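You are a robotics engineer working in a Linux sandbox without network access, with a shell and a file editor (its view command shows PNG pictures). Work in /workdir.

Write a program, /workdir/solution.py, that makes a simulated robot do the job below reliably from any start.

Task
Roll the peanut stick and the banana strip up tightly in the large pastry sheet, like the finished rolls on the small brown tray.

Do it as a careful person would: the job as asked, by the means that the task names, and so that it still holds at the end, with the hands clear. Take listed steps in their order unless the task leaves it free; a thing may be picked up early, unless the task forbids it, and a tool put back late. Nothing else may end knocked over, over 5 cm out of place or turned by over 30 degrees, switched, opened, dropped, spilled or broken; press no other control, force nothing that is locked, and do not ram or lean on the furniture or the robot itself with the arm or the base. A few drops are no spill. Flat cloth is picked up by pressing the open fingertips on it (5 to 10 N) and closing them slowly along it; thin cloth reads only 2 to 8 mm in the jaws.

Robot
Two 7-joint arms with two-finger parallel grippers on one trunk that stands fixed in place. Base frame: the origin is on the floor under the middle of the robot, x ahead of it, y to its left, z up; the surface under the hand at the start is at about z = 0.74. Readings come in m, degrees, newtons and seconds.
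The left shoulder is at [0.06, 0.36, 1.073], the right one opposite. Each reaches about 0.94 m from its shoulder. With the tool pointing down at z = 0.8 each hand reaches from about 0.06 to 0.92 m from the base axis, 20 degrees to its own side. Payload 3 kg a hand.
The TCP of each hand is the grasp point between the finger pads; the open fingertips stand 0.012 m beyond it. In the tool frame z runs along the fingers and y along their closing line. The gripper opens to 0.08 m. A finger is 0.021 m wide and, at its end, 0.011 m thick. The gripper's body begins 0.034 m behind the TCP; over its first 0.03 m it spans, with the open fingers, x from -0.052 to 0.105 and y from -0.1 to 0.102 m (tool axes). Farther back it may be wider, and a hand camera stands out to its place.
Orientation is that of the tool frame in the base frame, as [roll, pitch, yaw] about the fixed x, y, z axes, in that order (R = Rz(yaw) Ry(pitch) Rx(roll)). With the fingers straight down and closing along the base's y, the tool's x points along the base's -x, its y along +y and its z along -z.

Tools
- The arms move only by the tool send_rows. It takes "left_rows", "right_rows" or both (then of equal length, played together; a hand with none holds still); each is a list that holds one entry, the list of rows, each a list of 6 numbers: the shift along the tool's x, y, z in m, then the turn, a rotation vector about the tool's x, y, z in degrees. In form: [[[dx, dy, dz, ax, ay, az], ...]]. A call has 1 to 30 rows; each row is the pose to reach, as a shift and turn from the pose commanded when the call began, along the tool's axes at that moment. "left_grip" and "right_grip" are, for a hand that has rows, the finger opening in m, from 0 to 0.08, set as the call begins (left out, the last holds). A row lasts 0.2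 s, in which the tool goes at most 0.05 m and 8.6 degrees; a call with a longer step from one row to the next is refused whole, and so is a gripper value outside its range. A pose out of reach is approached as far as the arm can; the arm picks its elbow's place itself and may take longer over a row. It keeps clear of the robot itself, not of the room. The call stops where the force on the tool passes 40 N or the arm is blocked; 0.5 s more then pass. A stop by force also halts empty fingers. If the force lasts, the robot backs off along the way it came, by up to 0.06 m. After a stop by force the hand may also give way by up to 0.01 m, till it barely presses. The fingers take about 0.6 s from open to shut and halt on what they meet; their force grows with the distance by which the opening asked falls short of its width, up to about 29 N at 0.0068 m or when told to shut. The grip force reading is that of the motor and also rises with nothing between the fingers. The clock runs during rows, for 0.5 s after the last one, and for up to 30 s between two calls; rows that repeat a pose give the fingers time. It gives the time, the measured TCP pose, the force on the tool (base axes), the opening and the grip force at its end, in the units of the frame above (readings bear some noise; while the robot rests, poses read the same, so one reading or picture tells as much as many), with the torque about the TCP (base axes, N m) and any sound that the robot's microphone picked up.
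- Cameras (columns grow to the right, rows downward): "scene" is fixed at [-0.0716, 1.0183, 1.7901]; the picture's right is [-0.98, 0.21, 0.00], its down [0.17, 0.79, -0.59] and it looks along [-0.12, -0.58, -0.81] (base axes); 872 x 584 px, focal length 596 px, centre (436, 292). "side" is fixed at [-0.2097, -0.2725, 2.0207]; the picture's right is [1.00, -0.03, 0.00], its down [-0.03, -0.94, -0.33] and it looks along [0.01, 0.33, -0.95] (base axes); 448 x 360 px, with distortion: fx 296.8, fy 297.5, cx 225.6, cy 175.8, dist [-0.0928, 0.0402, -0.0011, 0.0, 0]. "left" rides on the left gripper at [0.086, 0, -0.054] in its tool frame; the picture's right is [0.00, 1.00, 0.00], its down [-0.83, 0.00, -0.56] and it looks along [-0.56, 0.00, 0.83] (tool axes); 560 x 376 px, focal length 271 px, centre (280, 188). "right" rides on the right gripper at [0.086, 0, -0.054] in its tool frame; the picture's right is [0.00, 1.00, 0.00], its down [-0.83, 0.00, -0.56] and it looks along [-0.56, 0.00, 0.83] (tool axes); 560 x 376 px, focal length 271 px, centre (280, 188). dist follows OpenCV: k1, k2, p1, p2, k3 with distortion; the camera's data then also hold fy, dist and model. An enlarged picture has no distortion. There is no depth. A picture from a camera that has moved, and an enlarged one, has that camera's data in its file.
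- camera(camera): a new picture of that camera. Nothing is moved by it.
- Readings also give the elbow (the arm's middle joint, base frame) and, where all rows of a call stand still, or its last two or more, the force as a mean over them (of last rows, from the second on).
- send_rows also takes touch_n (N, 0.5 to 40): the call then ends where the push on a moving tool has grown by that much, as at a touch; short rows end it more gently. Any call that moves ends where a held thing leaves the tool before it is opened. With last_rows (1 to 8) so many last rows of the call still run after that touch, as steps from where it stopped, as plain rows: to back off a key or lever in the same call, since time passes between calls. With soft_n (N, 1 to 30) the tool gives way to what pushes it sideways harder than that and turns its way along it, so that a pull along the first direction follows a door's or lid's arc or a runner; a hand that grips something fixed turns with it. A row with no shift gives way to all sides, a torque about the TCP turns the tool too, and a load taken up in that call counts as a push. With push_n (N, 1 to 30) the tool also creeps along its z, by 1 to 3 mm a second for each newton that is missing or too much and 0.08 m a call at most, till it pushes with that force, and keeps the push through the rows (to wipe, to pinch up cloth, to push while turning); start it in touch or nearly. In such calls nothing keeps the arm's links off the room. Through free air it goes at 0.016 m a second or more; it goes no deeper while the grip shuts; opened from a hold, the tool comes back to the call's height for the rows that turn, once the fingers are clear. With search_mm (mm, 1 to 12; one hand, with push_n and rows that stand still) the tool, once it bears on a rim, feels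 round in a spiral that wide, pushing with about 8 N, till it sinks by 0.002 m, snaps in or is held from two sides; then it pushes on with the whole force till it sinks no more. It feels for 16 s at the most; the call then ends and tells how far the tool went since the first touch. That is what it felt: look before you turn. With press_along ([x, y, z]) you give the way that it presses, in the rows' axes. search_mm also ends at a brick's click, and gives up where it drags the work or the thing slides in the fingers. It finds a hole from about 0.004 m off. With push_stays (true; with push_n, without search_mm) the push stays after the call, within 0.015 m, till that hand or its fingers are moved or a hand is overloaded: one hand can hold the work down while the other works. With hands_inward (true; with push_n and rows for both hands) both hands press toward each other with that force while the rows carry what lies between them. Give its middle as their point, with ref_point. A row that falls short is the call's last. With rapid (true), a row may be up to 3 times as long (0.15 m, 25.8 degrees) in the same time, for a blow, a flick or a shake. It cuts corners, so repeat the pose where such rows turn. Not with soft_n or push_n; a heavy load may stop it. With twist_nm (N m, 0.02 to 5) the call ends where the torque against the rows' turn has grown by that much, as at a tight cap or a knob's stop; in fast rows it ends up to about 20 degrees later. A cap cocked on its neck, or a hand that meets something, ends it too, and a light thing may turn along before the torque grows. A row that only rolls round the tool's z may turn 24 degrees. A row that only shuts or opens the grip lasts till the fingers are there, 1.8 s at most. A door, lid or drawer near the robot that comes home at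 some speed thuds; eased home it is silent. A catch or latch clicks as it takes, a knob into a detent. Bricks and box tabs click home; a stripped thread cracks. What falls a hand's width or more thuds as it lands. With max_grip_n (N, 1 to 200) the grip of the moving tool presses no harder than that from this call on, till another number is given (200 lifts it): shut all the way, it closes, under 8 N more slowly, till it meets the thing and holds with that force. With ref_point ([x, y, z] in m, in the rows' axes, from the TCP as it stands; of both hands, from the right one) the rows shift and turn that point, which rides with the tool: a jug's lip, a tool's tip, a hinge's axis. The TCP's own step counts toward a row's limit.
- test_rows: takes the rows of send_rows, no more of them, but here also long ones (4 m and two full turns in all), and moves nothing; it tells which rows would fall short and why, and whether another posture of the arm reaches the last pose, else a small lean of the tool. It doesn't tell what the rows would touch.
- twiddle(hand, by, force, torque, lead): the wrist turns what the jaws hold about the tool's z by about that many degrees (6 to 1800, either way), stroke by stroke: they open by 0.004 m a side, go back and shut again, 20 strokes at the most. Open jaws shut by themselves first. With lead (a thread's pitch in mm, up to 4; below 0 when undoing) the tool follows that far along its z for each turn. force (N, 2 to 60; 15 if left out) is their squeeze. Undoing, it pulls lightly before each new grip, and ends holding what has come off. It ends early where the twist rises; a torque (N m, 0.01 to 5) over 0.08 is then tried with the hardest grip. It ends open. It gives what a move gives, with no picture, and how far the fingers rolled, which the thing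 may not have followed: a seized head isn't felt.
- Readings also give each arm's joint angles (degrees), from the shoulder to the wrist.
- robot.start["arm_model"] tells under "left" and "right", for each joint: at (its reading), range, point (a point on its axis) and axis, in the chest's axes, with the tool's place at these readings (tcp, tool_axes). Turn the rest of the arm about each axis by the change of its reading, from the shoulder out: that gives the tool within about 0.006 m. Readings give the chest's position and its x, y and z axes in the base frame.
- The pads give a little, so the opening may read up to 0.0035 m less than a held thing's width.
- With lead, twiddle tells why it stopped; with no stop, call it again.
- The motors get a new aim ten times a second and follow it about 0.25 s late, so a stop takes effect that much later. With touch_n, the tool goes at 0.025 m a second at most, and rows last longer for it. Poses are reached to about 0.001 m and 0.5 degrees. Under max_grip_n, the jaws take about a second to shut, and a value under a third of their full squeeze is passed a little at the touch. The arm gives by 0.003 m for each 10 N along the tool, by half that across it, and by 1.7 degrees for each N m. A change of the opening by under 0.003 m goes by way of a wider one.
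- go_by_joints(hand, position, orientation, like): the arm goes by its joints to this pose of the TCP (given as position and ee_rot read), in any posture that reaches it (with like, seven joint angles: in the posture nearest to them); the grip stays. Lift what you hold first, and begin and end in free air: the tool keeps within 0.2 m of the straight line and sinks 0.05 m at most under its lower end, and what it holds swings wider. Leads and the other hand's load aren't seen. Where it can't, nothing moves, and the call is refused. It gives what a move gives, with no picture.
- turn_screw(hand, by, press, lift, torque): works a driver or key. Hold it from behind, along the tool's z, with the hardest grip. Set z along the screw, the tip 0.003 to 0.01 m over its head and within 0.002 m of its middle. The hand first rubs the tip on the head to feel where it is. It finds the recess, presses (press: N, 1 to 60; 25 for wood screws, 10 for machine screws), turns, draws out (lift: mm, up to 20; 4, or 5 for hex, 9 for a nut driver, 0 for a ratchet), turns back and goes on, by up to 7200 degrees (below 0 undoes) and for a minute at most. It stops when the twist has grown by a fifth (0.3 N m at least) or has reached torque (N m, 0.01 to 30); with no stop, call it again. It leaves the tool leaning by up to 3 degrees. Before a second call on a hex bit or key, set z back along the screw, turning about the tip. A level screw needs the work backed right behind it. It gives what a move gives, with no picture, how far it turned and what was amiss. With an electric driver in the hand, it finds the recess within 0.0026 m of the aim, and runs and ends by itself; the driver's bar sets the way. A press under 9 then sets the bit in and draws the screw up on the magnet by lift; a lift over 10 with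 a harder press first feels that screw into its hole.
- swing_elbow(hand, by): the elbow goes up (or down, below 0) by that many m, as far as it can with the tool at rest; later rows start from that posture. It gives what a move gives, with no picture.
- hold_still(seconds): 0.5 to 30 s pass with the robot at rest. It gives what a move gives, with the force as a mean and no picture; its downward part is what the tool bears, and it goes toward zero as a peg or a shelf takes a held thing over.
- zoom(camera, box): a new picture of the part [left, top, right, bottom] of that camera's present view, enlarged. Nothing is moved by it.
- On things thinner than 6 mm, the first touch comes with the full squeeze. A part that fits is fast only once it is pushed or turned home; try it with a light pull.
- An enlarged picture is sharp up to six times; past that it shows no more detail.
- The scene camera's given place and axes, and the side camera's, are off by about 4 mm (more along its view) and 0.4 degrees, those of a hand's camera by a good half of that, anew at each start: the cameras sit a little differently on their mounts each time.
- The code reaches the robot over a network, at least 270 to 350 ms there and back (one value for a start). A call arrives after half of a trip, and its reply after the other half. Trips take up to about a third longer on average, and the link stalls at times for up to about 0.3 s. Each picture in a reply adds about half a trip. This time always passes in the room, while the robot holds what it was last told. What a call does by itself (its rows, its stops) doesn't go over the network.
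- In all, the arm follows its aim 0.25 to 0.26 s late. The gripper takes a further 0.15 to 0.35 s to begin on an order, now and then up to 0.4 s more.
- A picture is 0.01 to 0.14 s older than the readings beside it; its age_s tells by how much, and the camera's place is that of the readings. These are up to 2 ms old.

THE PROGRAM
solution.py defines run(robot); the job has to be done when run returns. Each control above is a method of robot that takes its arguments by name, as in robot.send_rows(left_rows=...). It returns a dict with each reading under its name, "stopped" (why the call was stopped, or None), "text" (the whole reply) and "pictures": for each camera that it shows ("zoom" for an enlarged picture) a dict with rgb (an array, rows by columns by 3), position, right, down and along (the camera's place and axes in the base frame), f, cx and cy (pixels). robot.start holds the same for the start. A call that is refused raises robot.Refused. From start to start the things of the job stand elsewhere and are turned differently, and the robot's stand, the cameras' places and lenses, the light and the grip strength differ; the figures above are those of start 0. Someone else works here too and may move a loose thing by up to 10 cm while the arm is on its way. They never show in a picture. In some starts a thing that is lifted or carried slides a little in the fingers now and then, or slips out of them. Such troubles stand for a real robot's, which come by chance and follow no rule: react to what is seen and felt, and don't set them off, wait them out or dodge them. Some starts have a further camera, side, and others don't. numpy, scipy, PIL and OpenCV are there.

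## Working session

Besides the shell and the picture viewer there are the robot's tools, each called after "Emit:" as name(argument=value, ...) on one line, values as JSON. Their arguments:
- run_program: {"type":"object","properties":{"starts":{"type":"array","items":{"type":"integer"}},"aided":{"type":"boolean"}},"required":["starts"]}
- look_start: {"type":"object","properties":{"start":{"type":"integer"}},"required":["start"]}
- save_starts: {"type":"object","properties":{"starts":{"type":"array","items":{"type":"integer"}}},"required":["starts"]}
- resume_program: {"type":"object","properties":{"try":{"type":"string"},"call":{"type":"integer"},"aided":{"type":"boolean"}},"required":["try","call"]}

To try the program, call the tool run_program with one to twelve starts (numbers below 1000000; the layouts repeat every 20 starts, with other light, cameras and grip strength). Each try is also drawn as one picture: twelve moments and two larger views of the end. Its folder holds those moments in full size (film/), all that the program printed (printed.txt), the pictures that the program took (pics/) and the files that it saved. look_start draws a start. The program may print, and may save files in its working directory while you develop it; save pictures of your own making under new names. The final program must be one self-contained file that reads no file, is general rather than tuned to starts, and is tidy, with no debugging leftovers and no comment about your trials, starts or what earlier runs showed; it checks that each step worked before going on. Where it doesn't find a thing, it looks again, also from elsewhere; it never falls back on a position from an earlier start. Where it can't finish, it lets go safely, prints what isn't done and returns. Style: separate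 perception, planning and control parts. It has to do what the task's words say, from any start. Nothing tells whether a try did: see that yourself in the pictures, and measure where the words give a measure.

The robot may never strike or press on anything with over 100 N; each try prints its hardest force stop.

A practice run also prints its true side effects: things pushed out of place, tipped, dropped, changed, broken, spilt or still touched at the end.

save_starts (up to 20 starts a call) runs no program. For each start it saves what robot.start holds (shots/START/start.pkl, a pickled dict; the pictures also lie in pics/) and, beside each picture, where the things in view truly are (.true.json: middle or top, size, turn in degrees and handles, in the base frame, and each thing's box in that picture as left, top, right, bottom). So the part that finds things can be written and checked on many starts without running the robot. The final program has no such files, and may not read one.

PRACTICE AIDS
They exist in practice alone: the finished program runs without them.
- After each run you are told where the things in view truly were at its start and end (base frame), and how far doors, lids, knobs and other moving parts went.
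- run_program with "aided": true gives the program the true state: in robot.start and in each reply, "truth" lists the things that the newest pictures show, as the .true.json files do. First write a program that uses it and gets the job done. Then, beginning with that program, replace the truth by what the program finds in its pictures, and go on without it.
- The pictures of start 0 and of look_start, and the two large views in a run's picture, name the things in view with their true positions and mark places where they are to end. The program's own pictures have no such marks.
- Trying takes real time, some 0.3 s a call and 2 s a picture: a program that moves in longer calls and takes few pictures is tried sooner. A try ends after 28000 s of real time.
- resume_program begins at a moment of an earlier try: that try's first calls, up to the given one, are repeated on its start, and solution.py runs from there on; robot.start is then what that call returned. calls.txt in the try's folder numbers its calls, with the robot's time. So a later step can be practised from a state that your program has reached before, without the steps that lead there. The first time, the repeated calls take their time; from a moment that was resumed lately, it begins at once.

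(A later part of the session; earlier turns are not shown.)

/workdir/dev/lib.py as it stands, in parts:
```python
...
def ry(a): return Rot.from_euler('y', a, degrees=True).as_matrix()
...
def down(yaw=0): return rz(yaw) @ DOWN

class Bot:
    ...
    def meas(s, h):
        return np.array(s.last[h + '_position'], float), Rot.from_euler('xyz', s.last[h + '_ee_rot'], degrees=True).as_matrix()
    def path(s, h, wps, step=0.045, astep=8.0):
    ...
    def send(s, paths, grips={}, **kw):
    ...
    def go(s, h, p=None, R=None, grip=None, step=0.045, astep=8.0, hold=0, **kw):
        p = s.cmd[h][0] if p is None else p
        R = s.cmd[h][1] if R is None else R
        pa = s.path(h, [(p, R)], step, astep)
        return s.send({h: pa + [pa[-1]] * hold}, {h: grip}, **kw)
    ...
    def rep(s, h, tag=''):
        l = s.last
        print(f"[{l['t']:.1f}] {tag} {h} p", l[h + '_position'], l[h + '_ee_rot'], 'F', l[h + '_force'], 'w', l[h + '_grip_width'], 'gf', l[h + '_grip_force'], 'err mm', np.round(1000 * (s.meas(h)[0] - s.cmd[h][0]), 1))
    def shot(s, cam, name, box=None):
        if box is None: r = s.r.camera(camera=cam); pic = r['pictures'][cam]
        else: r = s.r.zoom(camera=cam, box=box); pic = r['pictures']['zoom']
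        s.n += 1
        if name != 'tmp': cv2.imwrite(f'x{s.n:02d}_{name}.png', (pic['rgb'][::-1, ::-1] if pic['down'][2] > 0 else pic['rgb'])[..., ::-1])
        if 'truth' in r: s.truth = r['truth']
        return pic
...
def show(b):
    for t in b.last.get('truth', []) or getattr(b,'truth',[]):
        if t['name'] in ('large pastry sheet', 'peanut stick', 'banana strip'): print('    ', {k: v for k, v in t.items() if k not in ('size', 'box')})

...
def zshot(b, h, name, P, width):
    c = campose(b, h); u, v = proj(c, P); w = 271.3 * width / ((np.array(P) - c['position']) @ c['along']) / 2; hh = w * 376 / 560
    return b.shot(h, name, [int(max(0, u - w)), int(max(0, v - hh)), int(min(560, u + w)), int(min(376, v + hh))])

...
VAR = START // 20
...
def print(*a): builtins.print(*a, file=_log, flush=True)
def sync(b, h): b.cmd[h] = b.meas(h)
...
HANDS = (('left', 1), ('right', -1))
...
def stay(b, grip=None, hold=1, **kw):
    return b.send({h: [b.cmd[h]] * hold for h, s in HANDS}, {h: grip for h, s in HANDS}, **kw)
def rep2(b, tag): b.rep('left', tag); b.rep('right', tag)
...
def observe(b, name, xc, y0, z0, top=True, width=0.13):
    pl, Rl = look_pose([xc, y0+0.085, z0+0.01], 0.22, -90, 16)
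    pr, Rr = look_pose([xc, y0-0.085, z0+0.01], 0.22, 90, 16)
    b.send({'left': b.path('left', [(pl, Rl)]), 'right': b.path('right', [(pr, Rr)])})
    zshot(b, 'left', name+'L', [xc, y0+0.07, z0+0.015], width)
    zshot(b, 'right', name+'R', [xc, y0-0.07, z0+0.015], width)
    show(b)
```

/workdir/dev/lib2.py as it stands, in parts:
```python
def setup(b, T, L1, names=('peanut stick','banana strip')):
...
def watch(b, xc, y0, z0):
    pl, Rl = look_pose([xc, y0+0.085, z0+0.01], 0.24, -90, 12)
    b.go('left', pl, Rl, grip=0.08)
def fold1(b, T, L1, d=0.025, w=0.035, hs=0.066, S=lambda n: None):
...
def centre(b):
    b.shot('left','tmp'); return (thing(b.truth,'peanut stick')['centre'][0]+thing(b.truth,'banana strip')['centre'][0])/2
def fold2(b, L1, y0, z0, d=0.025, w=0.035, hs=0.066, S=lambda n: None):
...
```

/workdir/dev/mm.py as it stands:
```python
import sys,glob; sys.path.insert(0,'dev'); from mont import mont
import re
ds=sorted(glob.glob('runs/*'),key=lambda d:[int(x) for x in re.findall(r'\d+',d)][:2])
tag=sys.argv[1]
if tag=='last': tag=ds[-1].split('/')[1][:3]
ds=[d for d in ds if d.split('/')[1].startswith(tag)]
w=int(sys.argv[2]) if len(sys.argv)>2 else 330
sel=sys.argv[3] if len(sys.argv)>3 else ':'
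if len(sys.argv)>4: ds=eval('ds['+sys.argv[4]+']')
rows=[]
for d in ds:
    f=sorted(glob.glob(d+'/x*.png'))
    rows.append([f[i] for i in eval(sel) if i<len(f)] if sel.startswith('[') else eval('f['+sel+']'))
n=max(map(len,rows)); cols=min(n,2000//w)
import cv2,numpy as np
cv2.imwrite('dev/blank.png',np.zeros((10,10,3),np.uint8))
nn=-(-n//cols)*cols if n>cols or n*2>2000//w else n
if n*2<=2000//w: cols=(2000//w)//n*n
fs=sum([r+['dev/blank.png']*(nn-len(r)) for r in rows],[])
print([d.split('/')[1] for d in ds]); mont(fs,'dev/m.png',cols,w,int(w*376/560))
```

View /workdir/dev/m.png

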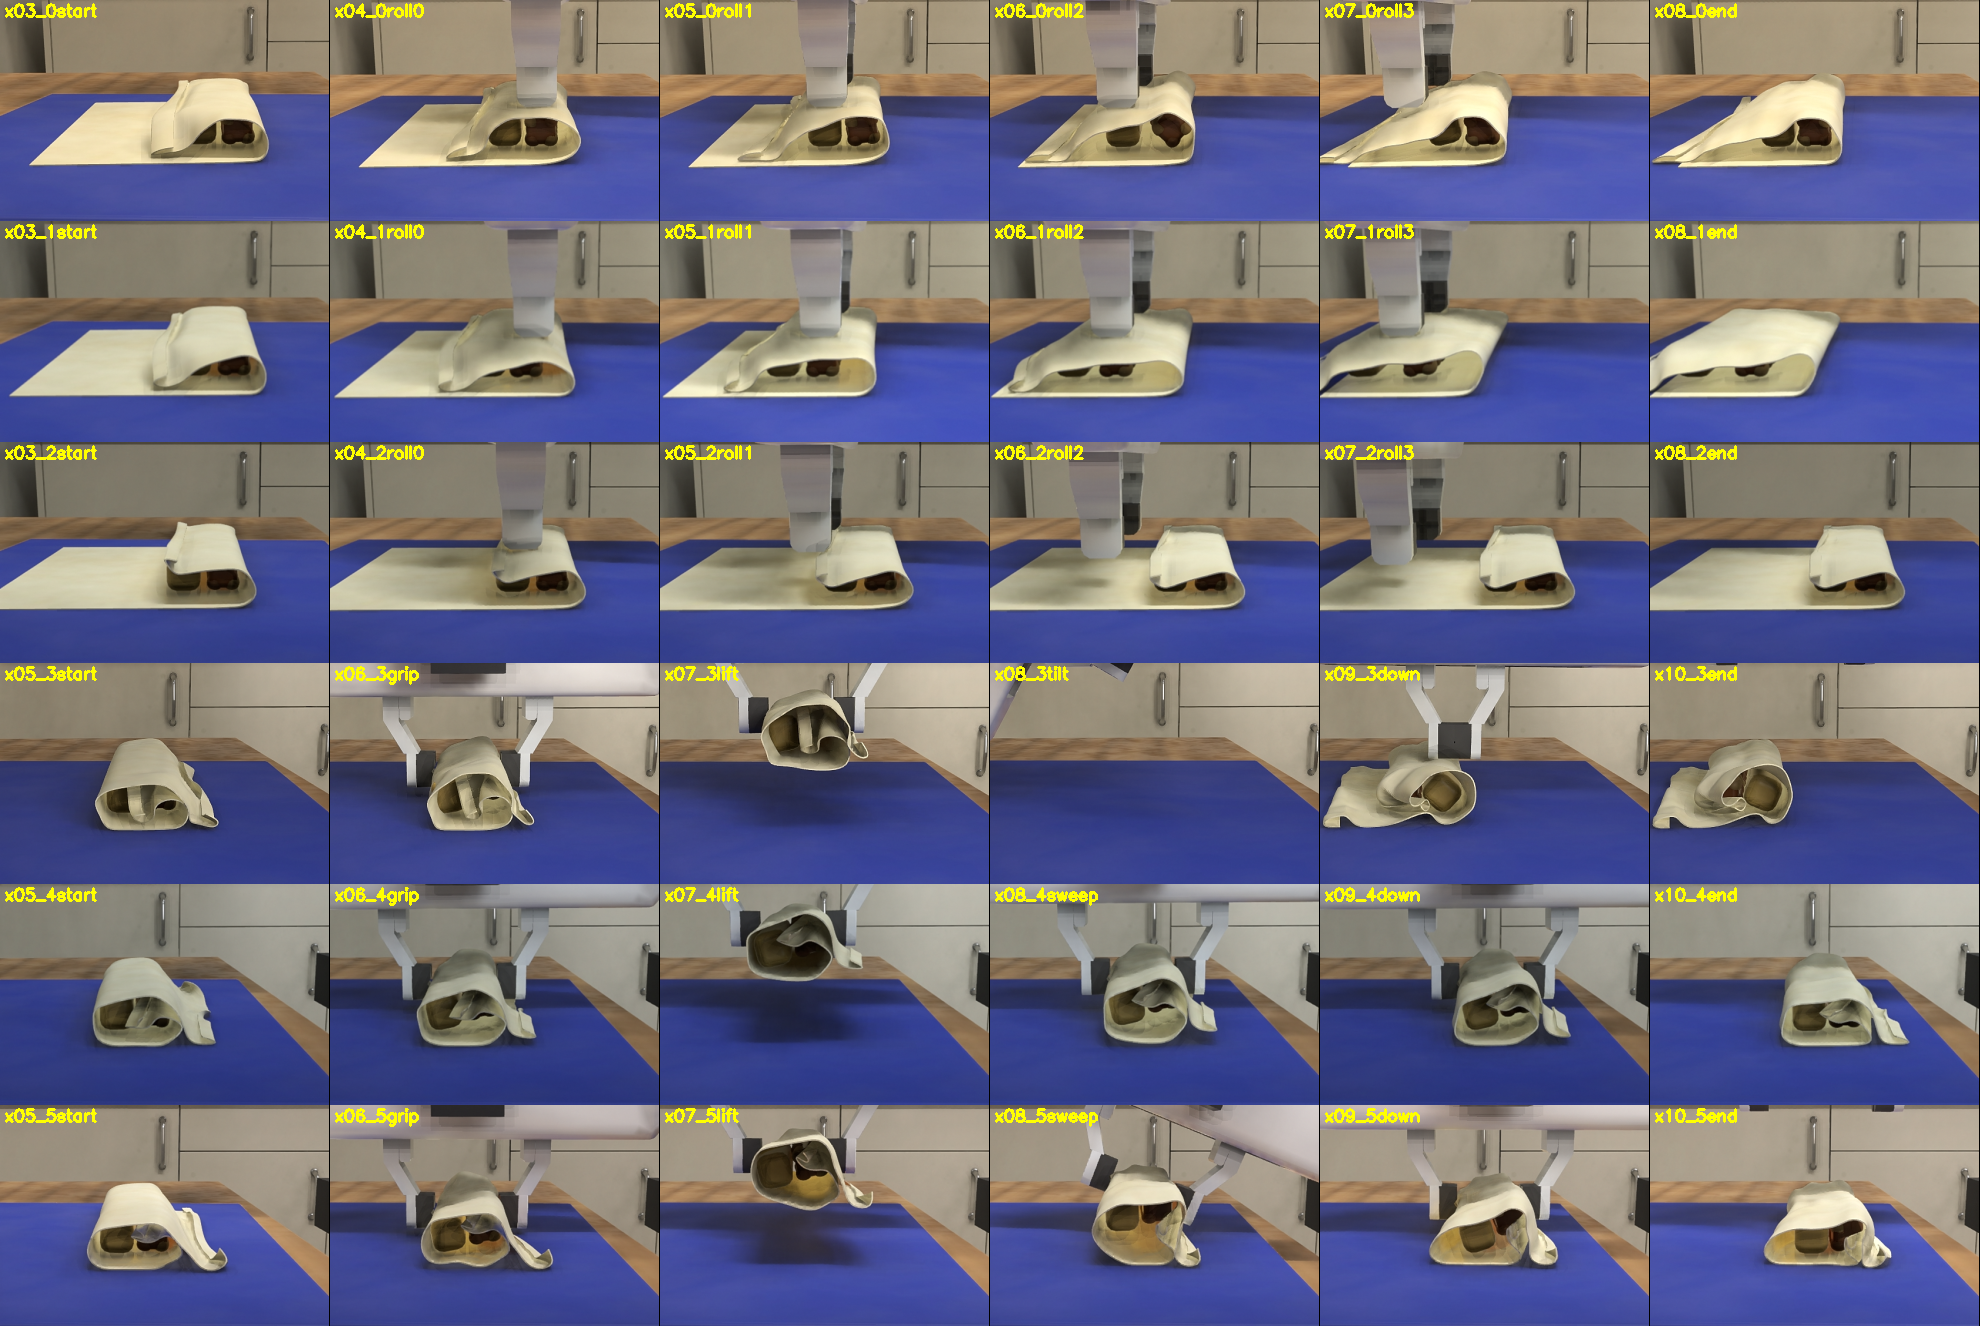

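```bash
cd /workdir; python3 - <<'EOF'
import re,ast
for d in ['009_start0','009_start20']:
    print(d)
    for l in open(f'runs/{d}/log.txt'):
        if l.strip().startswith('{'):
            t=ast.literal_eval(l.strip())
            print('   ',t['name'][:6],t['centre'], [c[0] for c in t['corners']] if 'corners' in t else (t['foot_top_z'],t['tilt']),end='' if 'banana' not in l else '\n')
EOF
grep STOP runs/009_start60/log.txt
cat >> dev/lib2.py <<'EOF'

YAW=[0.0]
def both(b, wps, grip=None, step=0.045, astep=8.0, hold=0, **kw):
    paths = {}
    for h, s in HANDS:
        paths[h] = b.path(h, [([w[0], w[1] + s * w[2], w[3]], ry(w[4] if len(w) > 4 else 0) @ down(-(90+YAW[0]) * s)) for w in wps], step, astep)
    n = max(map(len, paths.values())) + hold
    paths = {h: p + [p[-1]] * (n - len(p)) for h, p in paths.items()}
    return b.send(paths, {h: grip for h in paths}, **kw)
def pinch2(b, x, y0, hs, z0, w=0.035, F=8):
    both(b, [(x, y0, hs, z0+0.045)], grip=w)
    both(b, [(x, y0, hs, z0+0.017)], step=0.015); rep2(b, 'above')
    stay(b, push_n=F, hold=6)
    stay(b, push_n=F, hold=5, grip=0.0, max_grip_n=200); rep2(b, 'pinch')
    for h, s in HANDS: b.cmd[h] = (b.meas(h)[0] - [0, 0, 0.0003*F], down(-(90+YAW[0])*s))
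def stroke(b, h, x, dx, y0, z0, F, S=None, n=1):
    b.go(h,[x,y0,z0+0.055],down(0),grip=0.07); sync(b,h)
    b.go(h,[x,y0,z0+0.039],down(0),step=0.015)
    b.go(h,push_n=F,hold=7); b.rep(h,'press')
    for i in range(n):
        b.go(h,b.cmd[h][0]+[dx/n,0,0],down(0),step=0.004,push_n=F); b.rep(h,'roll')
        if S: S(f'roll{i}'); show(b)
    b.go(h,b.cmd[h][0]+[0,0,0.025],step=0.015); sync(b,h)
EOF
cat > dev/e8.py <<'EOF'
def run(robot):
    b = Bot(robot); T = robot.start['truth']
    L1=[0.05,0.05,0.058,0.062,0.05,0.05][VAR]
    kw={}
    if VAR in(3,4): YAW[0]=20; kw=dict(hs=0.078,d=0.025)
    if VAR==5: YAW[0]=0; kw=dict(hs=0.083,d=0.025)
    y0,z0=fold1(b,T,L1,**kw)
    if VAR in (4,5): observe(b,f'{VAR}f1',centre(b),y0,z0)
    if VAR in (0,1,4,5):
        YAW[0]=-YAW[0]
        fold2(b,L1,y0,z0,**kw)
    xc=centre(b); x00=xc; watch(b,xc+0.035,y0,z0)
    S=lambda n: zshot(b,'left',f'{VAR}{n}',[x00+0.035,y0+0.06,z0+0.02],0.15)
    S('start'); h='right'
    if VAR in (2,3):
        b.go(h,[xc+0.003,y0,z0+0.07],down(90),grip=0.046)
        b.go(h,[xc+0.003,y0,z0+0.0165],step=0.008)
        b.go(h,grip=0.036,hold=3); S('grip')
        b.go(h,grip=0.05); b.go(h,[xc,y0,z0+0.07]); S('sq')
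    F=3
    for k in range(3):
        xc=centre(b)
        if VAR==1: stroke(b,h,xc+0.0,0.045,y0,z0,F,S,1)
        else: stroke(b,h,xc-0.012,0.06,y0,z0,F,S,2 if k==0 or VAR==0 else 1)
    b.go(h,b.cmd[h][0]+[0,0,0.06]); S('end')
EOF
cat dev/lib.py dev/lib2.py dev/e8.py > solution.py
```

```text
009_start0
    large  [0.419, 0.001, 0.757] [0.506, 0.5, 0.353, 0.351]    peanut [0.411, 0.0, 0.765] ([0.757, 0.773], 0)    banana [0.427, -0.001, 0.765] ([0.757, 0.773], 0)
    large  [0.449, 0.002, 0.762] [0.503, 0.497, 0.411, 0.41]    peanut [0.426, 0.001, 0.765] ([0.756, 0.773], 1)    banana [0.443, 0.0, 0.765] ([0.757, 0.773], 0)
    large  [0.456, 0.002, 0.762] [0.504, 0.497, 0.42, 0.422]    peanut [0.434, 0.002, 0.765] ([0.756, 0.774], 7)    banana [0.45, 0.0, 0.765] ([0.757, 0.773], 0)
    large  [0.465, 0.003, 0.763] [0.504, 0.498, 0.429, 0.431]    peanut [0.443, 0.003, 0.766] ([0.754, 0.777], 46)    banana [0.464, 0.001, 0.765] ([0.756, 0.773], 1)
    large  [0.475, 0.003, 0.763] [0.51, 0.514, 0.437, 0.44]    peanut [0.451, 0.003, 0.765] ([0.756, 0.773], 94)    banana [0.468, 0.001, 0.765] ([0.756, 0.775], 13)
009_start20
    large  [0.423, 0.001, 0.757] [0.508, 0.507, 0.35, 0.349]    peanut [0.416, 0.001, 0.765] ([0.757, 0.773], 0)    banana [0.432, 0.0, 0.765] ([0.757, 0.773], 0)
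    large  [0.453, 0.002, 0.762] [0.508, 0.505, 0.412, 0.413]    peanut [0.432, 0.003, 0.765] ([0.756, 0.773], 2)    banana [0.448, 0.002, 0.765] ([0.756, 0.773], 1)
    large  [0.461, 0.002, 0.763] [0.508, 0.506, 0.424, 0.423]    peanut [0.447, 0.002, 0.765] ([0.756, 0.773], 1)    banana [0.464, 0.001, 0.765] ([0.757, 0.773], 0)
    large  [0.47, 0.003, 0.763] [0.509, 0.506, 0.432, 0.432]    peanut [0.462, 0.002, 0.765] ([0.756, 0.773], 1)    banana [0.48, 0.001, 0.765] ([0.757, 0.773], 1)
    large  [0.481, 0.002, 0.764] [0.516, 0.517, 0.443, 0.441]    peanut [0.474, 0.002, 0.765] ([0.756, 0.774], 7)    banana [0.499, 0.001, 0.765] ([0.756, 0.773], 3)
STOP stopped in row 8 (right hand): the held thing left the tool; the commanded pose is now the measured one
```

Emit:
run_program(starts=[0,20,40,60,80,100], aided=true)

```text
start 0: the program ran to its end; ended at 133 s after 75 calls; force stops 1, the hardest at 40 N; side effects: none; picture: runs/010_start0/film.png
truly, at the start (base frame, m): large pastry sheet middle [0.429, 0.0, 0.756]; peanut stick middle [0.43, 0.288, 0.752], turned -89.0 degrees; banana strip middle [0.353, 0.304, 0.748], turned -64.0 degrees; blue pastry board middle [0.444, 0.011, 0.748], turned -93.0 degrees; filling dish middle [0.458, 0.289, 0.745], turned -89.0 degrees; finished pastry roll middle [0.704, 0.088, 0.754], turned -73.0 degrees; small brown tray middle [0.734, 0.096, 0.751], turned -76.0 degrees; finished pastry roll middle [0.76, 0.102, 0.754], turned -80.0 degrees
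truly, at the end (base frame, m): large pastry sheet middle [0.442, 0.001, 0.757]; peanut stick middle [0.394, 0.0, 0.765], turned -93.0 degrees; banana strip middle [0.482, -0.003, 0.765], turned -90.0 degrees; filling dish middle [0.458, 0.289, 0.745], turned -89.0 degrees; blue pastry board middle [0.444, 0.011, 0.748], turned -93.0 degrees; finished pastry roll middle [0.704, 0.088, 0.754], turned -73.0 degrees; small brown tray middle [0.734, 0.096, 0.751], turned -76.0 degrees; finished pastry roll middle [0.76, 0.102, 0.754], turned -80.0 degrees

start 20: the program ran to its end; ended at 126 s after 69 calls; force stops 0; side effects: none; picture: runs/010_start20/film.png
truly, at the start (base frame, m): large pastry sheet middle [0.429, 0.0, 0.756]; peanut stick middle [0.43, 0.288, 0.752], turned -89.0 degrees; banana strip middle [0.353, 0.304, 0.748], turned -64.0 degrees; blue pastry board middle [0.444, 0.011, 0.748], turned -93.0 degrees; filling dish middle [0.458, 0.288, 0.745], turned -89.0 degrees; finished pastry roll middle [0.704, 0.088, 0.754], turned -73.0 degrees; small brown tray middle [0.734, 0.096, 0.751], turned -76.0 degrees; finished pastry roll middle [0.76, 0.102, 0.754], turned -80.0 degrees
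truly, at the end (base frame, m): large pastry sheet middle [0.445, -0.003, 0.761]; peanut stick middle [0.413, -0.002, 0.765], turned -91.0 degrees; banana strip middle [0.526, -0.003, 0.764], turned -85.0 degrees; filling dish middle [0.458, 0.288, 0.745], turned -89.0 degrees; blue pastry board middle [0.444, 0.011, 0.748], turned -93.0 degrees; finished pastry roll middle [0.704, 0.088, 0.754], turned -73.0 degrees; small brown tray middle [0.734, 0.096, 0.751], turned -76.0 degrees; finished pastry roll middle [0.76, 0.102, 0.754], turned -80.0 degrees

start 40: the program ran to its end; ended at 119 s after 66 calls; force stops 1, the hardest at 40 N; side effects: none; picture: runs/010_start40/film.png
truly, at the start (base frame, m): large pastry sheet middle [0.429, 0.0, 0.756]; peanut stick middle [0.43, 0.288, 0.752], turned -89.0 degrees; banana strip middle [0.353, 0.304, 0.748], turned -64.0 degrees; blue pastry board middle [0.444, 0.011, 0.748], turned -93.0 degrees; finished pastry roll middle [0.704, 0.088, 0.754], turned -73.0 degrees; filling dish middle [0.458, 0.289, 0.745], turned -89.0 degrees; small brown tray middle [0.734, 0.096, 0.751], turned -76.0 degrees; finished pastry roll middle [0.76, 0.102, 0.754], turned -80.0 degrees
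truly, at the end (base frame, m): large pastry sheet middle [0.455, 0.003, 0.76]; peanut stick middle [0.439, 0.003, 0.765], turned -89.0 degrees; banana strip middle [0.538, 0.002, 0.764], turned -90.0 degrees; filling dish middle [0.458, 0.289, 0.745], turned -89.0 degrees; blue pastry board middle [0.444, 0.011, 0.748], turned -93.0 degrees; finished pastry roll middle [0.704, 0.088, 0.754], turned -73.0 degrees; small brown tray middle [0.734, 0.096, 0.751], turned -76.0 degrees; finished pastry roll middle [0.76, 0.102, 0.754], turned -80.0 degrees

start 60: the program ran to its end; ended at 119 s after 66 calls; force stops 0; side effects: none; picture: runs/010_start60/film.png
truly, at the start (base frame, m): large pastry sheet middle [0.429, 0.0, 0.756]; peanut stick middle [0.43, 0.288, 0.752], turned -89.0 degrees; banana strip middle [0.353, 0.304, 0.748], turned -64.0 degrees; blue pastry board middle [0.444, 0.011, 0.748], turned -93.0 degrees; filling dish middle [0.458, 0.288, 0.745], turned -89.0 degrees; finished pastry roll middle [0.704, 0.088, 0.754], turned -73.0 degrees; small brown tray middle [0.734, 0.096, 0.751], turned -76.0 degrees; finished pastry roll middle [0.76, 0.102, 0.754], turned -80.0 degrees
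truly, at the end (base frame, m): large pastry sheet middle [0.491, 0.004, 0.763]; peanut stick middle [0.469, 0.001, 0.766], turned -85.0 degrees; banana strip middle [0.488, 0.006, 0.765], turned -85.0 degrees; filling dish middle [0.458, 0.288, 0.745], turned -89.0 degrees; blue pastry board middle [0.444, 0.011, 0.748], turned -93.0 degrees; finished pastry roll middle [0.704, 0.088, 0.754], turned -73.0 degrees; small brown tray middle [0.734, 0.096, 0.751], turned -76.0 degrees; finished pastry roll middle [0.76, 0.102, 0.754], turned -80.0 degrees

start 80: the program ran to its end; ended at 138 s after 75 calls; force stops 0; side effects: none; picture: runs/010_start80/film.png
truly, at the start (base frame, m): large pastry sheet middle [0.429, 0.0, 0.756]; peanut stick middle [0.43, 0.288, 0.752], turned -89.0 degrees; banana strip middle [0.353, 0.304, 0.748], turned -64.0 degrees; filling dish middle [0.458, 0.289, 0.745], turned -89.0 degrees; finished pastry roll middle [0.704, 0.088, 0.754], turned -73.0 degrees; small brown tray middle [0.734, 0.096, 0.751], turned -76.0 degrees; finished pastry roll middle [0.76, 0.102, 0.754], turned -80.0 degrees; blue pastry board middle [0.444, 0.011, 0.748], turned -93.0 degrees
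truly, at the end (base frame, m): large pastry sheet middle [0.439, 0.001, 0.757]; peanut stick middle [0.377, -0.011, 0.765], turned -49.0 degrees; banana strip middle [0.509, 0.004, 0.764], turned -90.0 degrees; blue pastry board middle [0.444, 0.011, 0.748], turned -93.0 degrees; filling dish middle [0.458, 0.289, 0.745], turned -89.0 degrees; finished pastry roll middle [0.704, 0.088, 0.754], turned -73.0 degrees; small brown tray middle [0.734, 0.096, 0.751], turned -76.0 degrees; finished pastry roll middle [0.76, 0.102, 0.754], turned -80.0 degrees

start 100: the program ran to its end; ended at 138 s after 75 calls; force stops 1, the hardest at 40 N; side effects: none; picture: runs/010_start100/film.png
truly, at the start (base frame, m): large pastry sheet middle [0.429, 0.0, 0.756]; peanut stick middle [0.43, 0.288, 0.752], turned -89.0 degrees; banana strip middle [0.353, 0.304, 0.748], turned -64.0 degrees; finished pastry roll middle [0.704, 0.088, 0.754], turned -73.0 degrees; small brown tray middle [0.734, 0.096, 0.751], turned -76.0 degrees; finished pastry roll middle [0.76, 0.102, 0.754], turned -80.0 degrees; filling dish middle [0.458, 0.289, 0.745], turned -89.0 degrees; blue pastry board middle [0.444, 0.011, 0.748], turned -93.0 degrees
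truly, at the end (base frame, m): large pastry sheet middle [0.426, 0.003, 0.757]; peanut stick middle [0.413, 0.001, 0.766], turned -87.0 degrees; banana strip middle [0.454, 0.007, 0.766], turned -89.0 degrees; filling dish middle [0.458, 0.289, 0.745], turned -89.0 degrees; blue pastry board middle [0.444, 0.011, 0.748], turned -93.0 degrees; finished pastry roll middle [0.704, 0.088, 0.754], turned -73.0 degrees; small brown tray middle [0.734, 0.096, 0.751], turned -76.0 degrees; finished pastry roll middle [0.76, 0.102, 0.754], turned -80.0 degrees
```

```bash
cd /workdir; for d in $(ls -d runs/*|tail -6); do echo $d; grep -E "pinch|STOP" $d/log.txt | awk '{print $2,$3,$12,$13,$14,$15,$16}' | tr '\n' ';'; echo; done; python3 dev/mm.py last 250
```

```text
runs/010_start0
pinch left [2.2, -1.2, 7.8] w 0.0018;pinch right [2.5, -1.7, 7.2] w 0.0022;pinch left [-4.9, 1.2, 11.9] w 0.002;pinch right [-2.7, 1.0, 7.3] w 0.0019;stopped in tool passed its limit at;
runs/010_start100
pinch left [2.5, 1.0, 5.8] w 0.0015;pinch right [2.2, -1.0, 7.5] w 0.0015;pinch left [-1.7, -0.5, 7.4] w 0.0017;pinch right [-2.0, 0.7, 8.3] w 0.0016;stopped in tool passed its limit at;
runs/010_start20
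pinch left [1.9, 0.4, 9.2] w 0.0015;pinch right [2.3, -1.0, 7.4] w 0.0015;pinch left [-6.4, 1.6, 13.8] w 0.0019;pinch right [-0.9, -0.7, 6.5] w 0.0015;
runs/010_start40
pinch left [2.2, 0.9, 7.9] w 0.0014;pinch right [2.5, 0.4, 9.2] w 0.002;stopped in tool passed its limit at;
runs/010_start60
pinch left [1.5, 0.0, 12.8] w 0.0016;pinch right [0.7, 0.0, 8.8] w 0.0015;
runs/010_start80
pinch left [3.8, -1.8, 8.6] w 0.0015;pinch right [3.1, 0.6, 7.0] w 0.0016;pinch left [-4.8, -1.2, 9.9] w 0.0018;pinch right [-3.1, 1.6, 6.5] w 0.0015;
['010_start0', '010_start20', '010_start40', '010_start60', '010_start80', '010_start100']
```

View /workdir/dev/m.png

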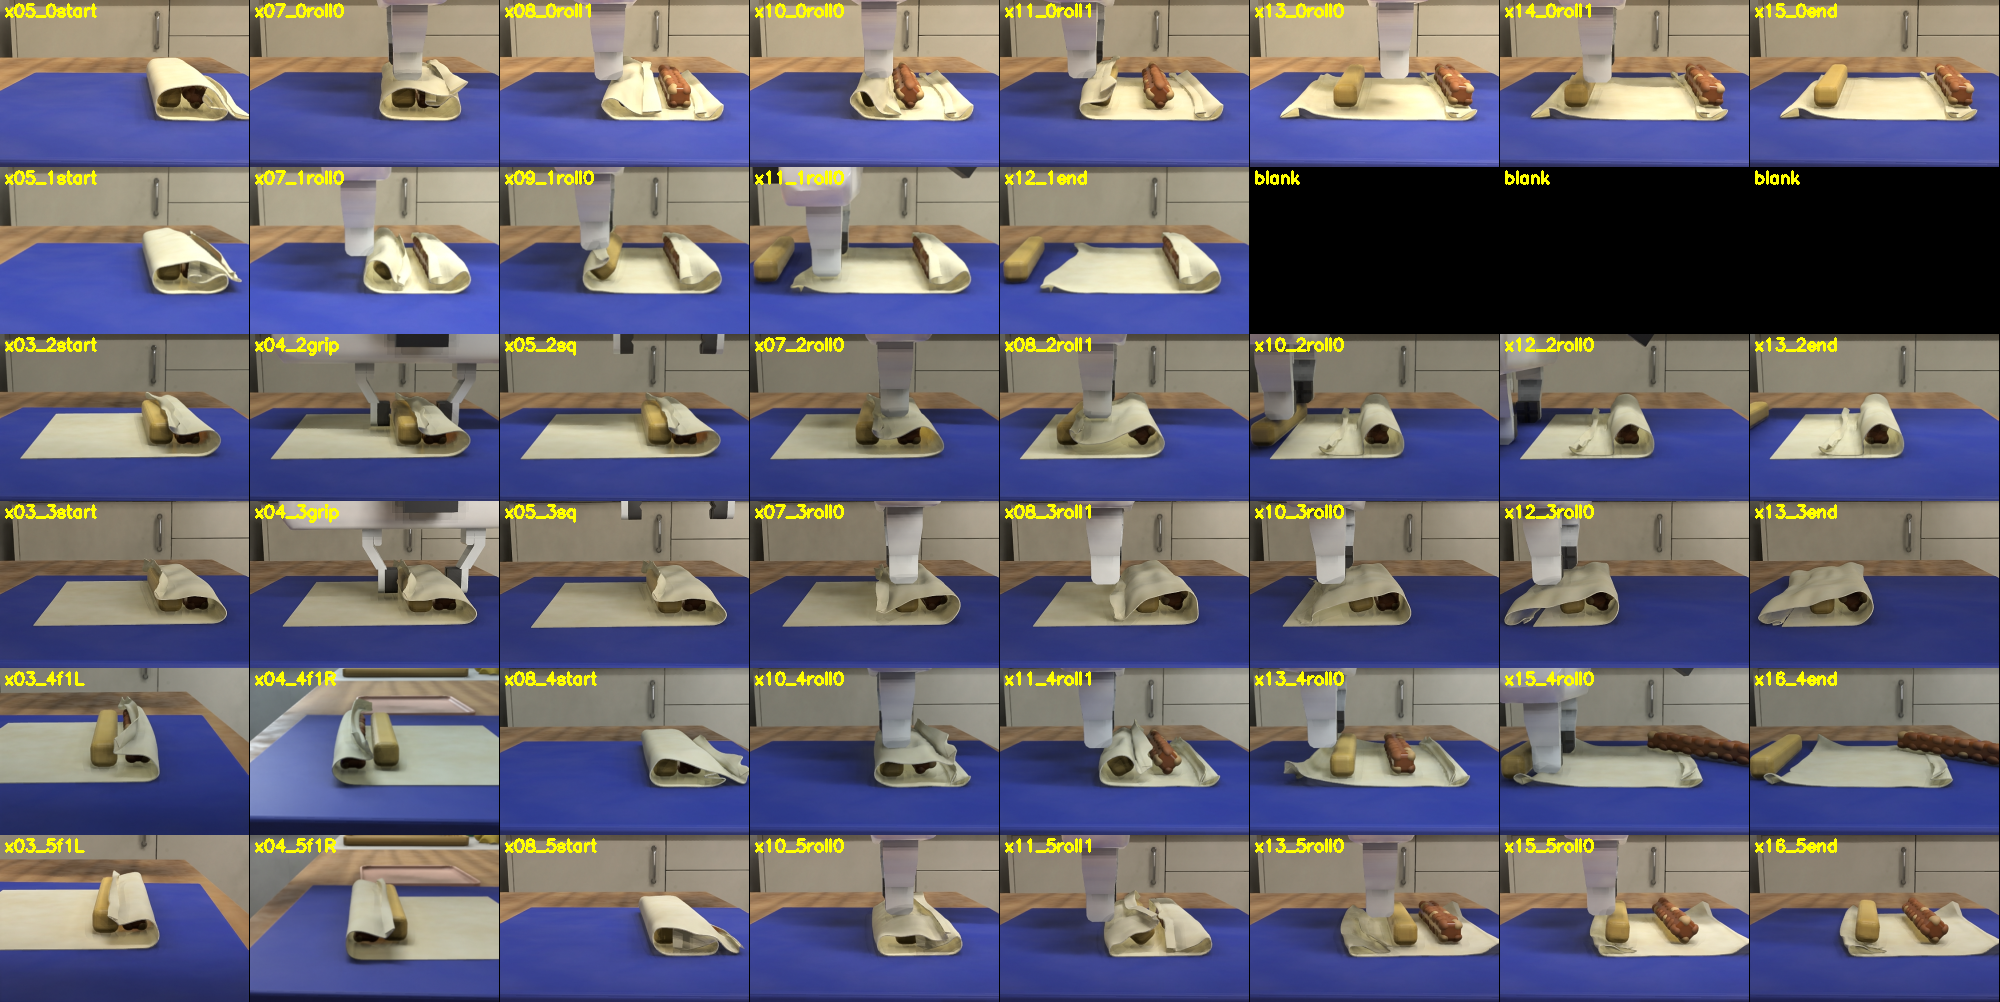

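```bash
cd /workdir; for d in 0 40 100; do grep -B2 -A1 STOP runs/010_start$d/log.txt | cut -c1-150; done; cat > dev/e9.py <<'EOF'
def run(robot):
    b = Bot(robot); T = robot.start['truth']
    L=0.055
    x0,y0,z0,xc = setup(b,T,0.138-L)
    x1=x0+0.17; hs=0.066; xs=xc+0.016
    S=lambda n: (b.shot('left',f'{VAR}{n}',[130,150,430,352]))
    both(b, [(x1,y0,0.1,z0+0.08)])
    def resync(F,t=0):
        for h, s in HANDS: b.cmd[h] = (b.meas(h)[0] - [0, 0, 0.0003*F], ry(t)@down(-90*s))
    if VAR in (0,1,4):
        t=[0,-10,0,0,8][VAR]; off=0.011
        both(b, [(x1+0.006+off, y0, hs, z0+0.045,t)], grip=0.0)
        both(b, [(x1+0.006+off, y0, hs, z0+0.018,t)], step=0.015)
        stay(b,push_n=3,hold=6); rep2(b,'press'); resync(3,t); z=b.cmd['left'][0][2]
        both(b, [(x1-0.014+off, y0, hs, z,t)], step=0.003, push_n=3); rep2(b,'push'); resync(3,t); S('push')
        r=L-0.014
    else:
        t=[0,0,0,2,0,0][VAR]; w=0.035; d=0.025; g=0.016 if VAR!=5 else 0.008; off=-g/2
        x=x1-d+w/2
        both(b, [(x, y0, hs, z0+0.045,t)], grip=w)
        both(b, [(x, y0, hs, z0+0.018,t)], step=0.015)
        stay(b,push_n=8,hold=6); rep2(b,'press')
        stay(b,push_n=8,hold=5,grip=g,max_grip_n=200); rep2(b,'push'); resync(8,t); S('push')
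        r=x+g/2-xs
    for i,angs in enumerate([(7,14),(22,30),(40,50),(60,70)]):
        both(b,[(xs+off+r*np.cos(np.radians(a)),y0,hs,z0+0.012+r*np.sin(np.radians(a))*0.85,t) for a in angs],step=0.003); S(f'a{angs[-1]}')
    both(b,[(xs+off-0.005,y0,hs,z0+0.04,t),(xs+off-0.03,y0,hs,z0+0.035,t)],step=0.004); S('over')
EOF
cat dev/lib.py dev/lib2.py dev/e9.py > solution.py
```

```text
     {'name': 'banana strip', 'centre': [0.466, -0.002, 0.765], 'yaw': -91.0, 'tilt': 78, 'foot_top_z': [0.756, 0.775]}
[125.0] press right p [0.4369, -0.0003, 0.7862] [180.0, 0.0, 180.0] F [-0.8, -0.3, -0.1] w 0.0701 gf 0.1 err mm [0. 0. 0.]
STOP stopped in row 2 (right hand): the force on the tool passed its limit at 40 N (the readings are from after the stop); the commanded pose is now t
[126.2] roll right p [0.439, 0.0003, 0.7867] [180.0, -0.1, 180.0] F [-0.5, -0.6, 0.1] w 0.0701 gf 0.2 err mm [0. 0. 0.]
     {'name': 'banana strip', 'centre': [0.506, 0.002, 0.764], 'yaw': -92.0, 'tilt': 2, 'foot_top_z': [0.756, 0.773]}
[111.4] press right p [0.4605, -0.0001, 0.785] [179.9, -0.1, 179.9] F [-0.8, -0.8, 0.9] w 0.0699 gf 0.1 err mm [0. 0. 0.]
STOP stopped in row 15 (right hand): the force on the tool passed its limit at 40 N (the readings are from after the stop); the commanded pose is now 
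[115.5] roll right p [0.5198, 0.0007, 0.7681] [-180.0, -0.1, 179.9] F [0.1, 0.4, 0.6] w 0.0699 gf 0.1 err mm [0. 0. 0.]
     {'name': 'banana strip', 'centre': [0.439, 0.005, 0.766], 'yaw': -89.0, 'tilt': 45, 'foot_top_z': [0.754, 0.777]}
[120.7] press right p [0.4156, 0.0004, 0.7856] [-180.0, -0.2, 179.9] F [0.0, -0.2, 3.4] w 0.0699 gf 0.0 err mm [0. 0. 0.]
STOP stopped in row 9 (right hand): the force on the tool passed its limit at 40 N (the readings are from after the stop); the commanded pose is now t
[123.3] roll right p [0.4451, 0.0012, 0.7851] [-179.9, -0.2, 179.9] F [0.3, 0.5, 0.1] w 0.0699 gf 0.1 err mm [0. 0. 0.]
```

Emit:
run_program(starts=[0,20,40,60,80,100], aided=true)

```text
start 0: the program ran to its end; ended at 70 s after 37 calls; force stops 1, the hardest at 40 N; side effects: none; picture: runs/011_start0/film.png
truly, at the start (base frame, m): large pastry sheet middle [0.429, 0.0, 0.756]; peanut stick middle [0.43, 0.288, 0.752], turned -89.0 degrees; banana strip middle [0.353, 0.304, 0.748], turned -64.0 degrees; blue pastry board middle [0.444, 0.011, 0.748], turned -93.0 degrees; filling dish middle [0.458, 0.289, 0.745], turned -89.0 degrees; finished pastry roll middle [0.704, 0.088, 0.754], turned -73.0 degrees; small brown tray middle [0.734, 0.096, 0.751], turned -76.0 degrees; finished pastry roll middle [0.76, 0.102, 0.754], turned -80.0 degrees
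truly, at the end (base frame, m): large pastry sheet middle [0.427, 0.0, 0.756]; peanut stick middle [0.434, -0.001, 0.765], turned -90.0 degrees; banana strip middle [0.45, -0.003, 0.765], turned -90.0 degrees; blue pastry board middle [0.444, 0.011, 0.748], turned -93.0 degrees; filling dish middle [0.458, 0.289, 0.745], turned -89.0 degrees; finished pastry roll middle [0.704, 0.088, 0.754], turned -73.0 degrees; small brown tray middle [0.734, 0.096, 0.751], turned -76.0 degrees; finished pastry roll middle [0.76, 0.102, 0.754], turned -80.0 degrees

start 20: the program ran to its end; ended at 74 s after 37 calls; force stops 0; side effects: none; picture: runs/011_start20/film.png
truly, at the start (base frame, m): large pastry sheet middle [0.429, 0.0, 0.756]; peanut stick middle [0.43, 0.288, 0.752], turned -89.0 degrees; banana strip middle [0.353, 0.304, 0.748], turned -64.0 degrees; blue pastry board middle [0.444, 0.011, 0.748], turned -93.0 degrees; filling dish middle [0.458, 0.288, 0.745], turned -89.0 degrees; finished pastry roll middle [0.704, 0.088, 0.754], turned -73.0 degrees; small brown tray middle [0.734, 0.096, 0.751], turned -76.0 degrees; finished pastry roll middle [0.76, 0.102, 0.754], turned -80.0 degrees
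truly, at the end (base frame, m): large pastry sheet middle [0.427, 0.0, 0.756]; peanut stick middle [0.434, 0.0, 0.765], turned -90.0 degrees; banana strip middle [0.45, -0.001, 0.765], turned -90.0 degrees; blue pastry board middle [0.444, 0.011, 0.748], turned -93.0 degrees; filling dish middle [0.458, 0.288, 0.745], turned -89.0 degrees; finished pastry roll middle [0.704, 0.088, 0.754], turned -73.0 degrees; small brown tray middle [0.734, 0.096, 0.751], turned -76.0 degrees; finished pastry roll middle [0.76, 0.102, 0.754], turned -80.0 degrees

start 40: the program ran to its end; ended at 76 s after 37 calls; force stops 0; side effects: none; picture: runs/011_start40/film.png
truly, at the start (base frame, m): large pastry sheet middle [0.429, 0.0, 0.756]; peanut stick middle [0.43, 0.288, 0.752], turned -89.0 degrees; banana strip middle [0.353, 0.304, 0.748], turned -64.0 degrees; blue pastry board middle [0.444, 0.011, 0.748], turned -93.0 degrees; finished pastry roll middle [0.704, 0.088, 0.754], turned -73.0 degrees; filling dish middle [0.458, 0.289, 0.745], turned -89.0 degrees; small brown tray middle [0.734, 0.096, 0.751], turned -76.0 degrees; finished pastry roll middle [0.76, 0.102, 0.754], turned -80.0 degrees
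truly, at the end (base frame, m): large pastry sheet middle [0.436, 0.002, 0.756]; peanut stick middle [0.441, 0.003, 0.765], turned -93.0 degrees; banana strip middle [0.457, 0.0, 0.765], turned -93.0 degrees; blue pastry board middle [0.444, 0.011, 0.748], turned -93.0 degrees; filling dish middle [0.458, 0.289, 0.745], turned -89.0 degrees; finished pastry roll middle [0.704, 0.088, 0.754], turned -73.0 degrees; small brown tray middle [0.734, 0.096, 0.751], turned -76.0 degrees; finished pastry roll middle [0.76, 0.102, 0.754], turned -80.0 degrees

start 60: the program ran to its end; ended at 73 s after 37 calls; force stops 0; side effects: none; picture: runs/011_start60/film.png
truly, at the start (base frame, m): large pastry sheet middle [0.429, 0.0, 0.756]; peanut stick middle [0.43, 0.288, 0.752], turned -89.0 degrees; banana strip middle [0.353, 0.304, 0.748], turned -64.0 degrees; blue pastry board middle [0.444, 0.011, 0.748], turned -93.0 degrees; filling dish middle [0.458, 0.288, 0.745], turned -89.0 degrees; finished pastry roll middle [0.704, 0.088, 0.754], turned -73.0 degrees; small brown tray middle [0.734, 0.096, 0.751], turned -76.0 degrees; finished pastry roll middle [0.76, 0.102, 0.754], turned -80.0 degrees
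truly, at the end (base frame, m): large pastry sheet middle [0.43, 0.0, 0.756]; peanut stick middle [0.436, -0.004, 0.765], turned -89.0 degrees; banana strip middle [0.452, 0.001, 0.765], turned -89.0 degrees; blue pastry board middle [0.444, 0.011, 0.748], turned -93.0 degrees; filling dish middle [0.458, 0.288, 0.745], turned -89.0 degrees; finished pastry roll middle [0.704, 0.088, 0.754], turned -73.0 degrees; small brown tray middle [0.734, 0.096, 0.751], turned -76.0 degrees; finished pastry roll middle [0.76, 0.102, 0.754], turned -80.0 degrees

start 80: the program ran to its end; ended at 72 s after 37 calls; force stops 0; side effects: none; picture: runs/011_start80/film.png
truly, at the start (base frame, m): large pastry sheet middle [0.429, 0.0, 0.756]; peanut stick middle [0.43, 0.288, 0.752], turned -89.0 degrees; banana strip middle [0.353, 0.304, 0.748], turned -64.0 degrees; filling dish middle [0.458, 0.289, 0.745], turned -89.0 degrees; finished pastry roll middle [0.704, 0.088, 0.754], turned -73.0 degrees; small brown tray middle [0.734, 0.096, 0.751], turned -76.0 degrees; finished pastry roll middle [0.76, 0.102, 0.754], turned -80.0 degrees; blue pastry board middle [0.444, 0.011, 0.748], turned -93.0 degrees
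truly, at the end (base frame, m): large pastry sheet middle [0.429, 0.0, 0.756]; peanut stick middle [0.435, -0.002, 0.765], turned -90.0 degrees; banana strip middle [0.451, 0.003, 0.765], turned -90.0 degrees; blue pastry board middle [0.444, 0.011, 0.748], turned -93.0 degrees; filling dish middle [0.458, 0.289, 0.745], turned -89.0 degrees; finished pastry roll middle [0.704, 0.088, 0.754], turned -73.0 degrees; small brown tray middle [0.734, 0.096, 0.751], turned -76.0 degrees; finished pastry roll middle [0.76, 0.102, 0.754], turned -80.0 degrees

start 100: the program ran to its end; ended at 75 s after 37 calls; force stops 0; side effects: none; picture: runs/011_start100/film.png
truly, at the start (base frame, m): large pastry sheet middle [0.429, 0.0, 0.756]; peanut stick middle [0.43, 0.288, 0.752], turned -89.0 degrees; banana strip middle [0.353, 0.304, 0.748], turned -64.0 degrees; finished pastry roll middle [0.704, 0.088, 0.754], turned -73.0 degrees; small brown tray middle [0.734, 0.096, 0.751], turned -76.0 degrees; finished pastry roll middle [0.76, 0.102, 0.754], turned -80.0 degrees; filling dish middle [0.458, 0.289, 0.745], turned -89.0 degrees; blue pastry board middle [0.444, 0.011, 0.748], turned -93.0 degrees
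truly, at the end (base frame, m): large pastry sheet middle [0.435, 0.001, 0.756]; peanut stick middle [0.442, -0.001, 0.765], turned -90.0 degrees; banana strip middle [0.458, 0.001, 0.765], turned -90.0 degrees; blue pastry board middle [0.444, 0.011, 0.748], turned -93.0 degrees; filling dish middle [0.458, 0.289, 0.745], turned -89.0 degrees; finished pastry roll middle [0.704, 0.088, 0.754], turned -73.0 degrees; small brown tray middle [0.734, 0.096, 0.751], turned -76.0 degrees; finished pastry roll middle [0.76, 0.102, 0.754], turned -80.0 degrees
```

```bash
cd /workdir; for d in $(ls -d runs/*|tail -6); do echo $d; grep -E "push|STOP" $d/log.txt | awk '{print $2,$3,$5,$7,$12,$13,$14,$15,$16}' | tr '\n' ';'; echo; done; python3 dev/mm.py last 330
```

```text
runs/011_start0
stopped in 4 hand): tool passed its limit at;push left [0.5124, 0.7679] [2.7, 0.1, 3.0] w 0.0;push right [0.5124, 0.7679] [3.0, -1.8, 5.8] w 0.0001;
runs/011_start100
push left [0.5056, 0.7689] [-3.4, 1.4, 7.1] w 0.0086;push right [0.5058, 0.7691] [-4.2, -0.6, 7.5] w 0.0084;stopped in 3 hand): the tool; the commanded pose;
runs/011_start20
push left [0.5132, 0.7695] [4.1, 0.6, 5.3] w 0.0;push right [0.5127, 0.7693] [3.8, -1.8, 5.5] w 0.0;
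runs/011_start40
push left [0.5058, 0.7691] [-4.0, -0.1, 9.7] w 0.0164;push right [0.5053, 0.769] [-2.6, -0.4, 6.7] w 0.0162;
runs/011_start60
push left [0.5075, 0.7687] [0.9, 2.2, 6.6] w 0.0155;push right [0.5051, 0.7686] [-1.4, -1.9, 8.0] w 0.0156;
runs/011_start80
push left [0.5105, 0.7695] [-0.8, 0.2, -0.7] w 0.0;push right [0.5102, 0.7694] [0.1, 0.0, 0.1] w 0.0002;
['011_start0', '011_start20', '011_start40', '011_start60', '011_start80', '011_start100']
```

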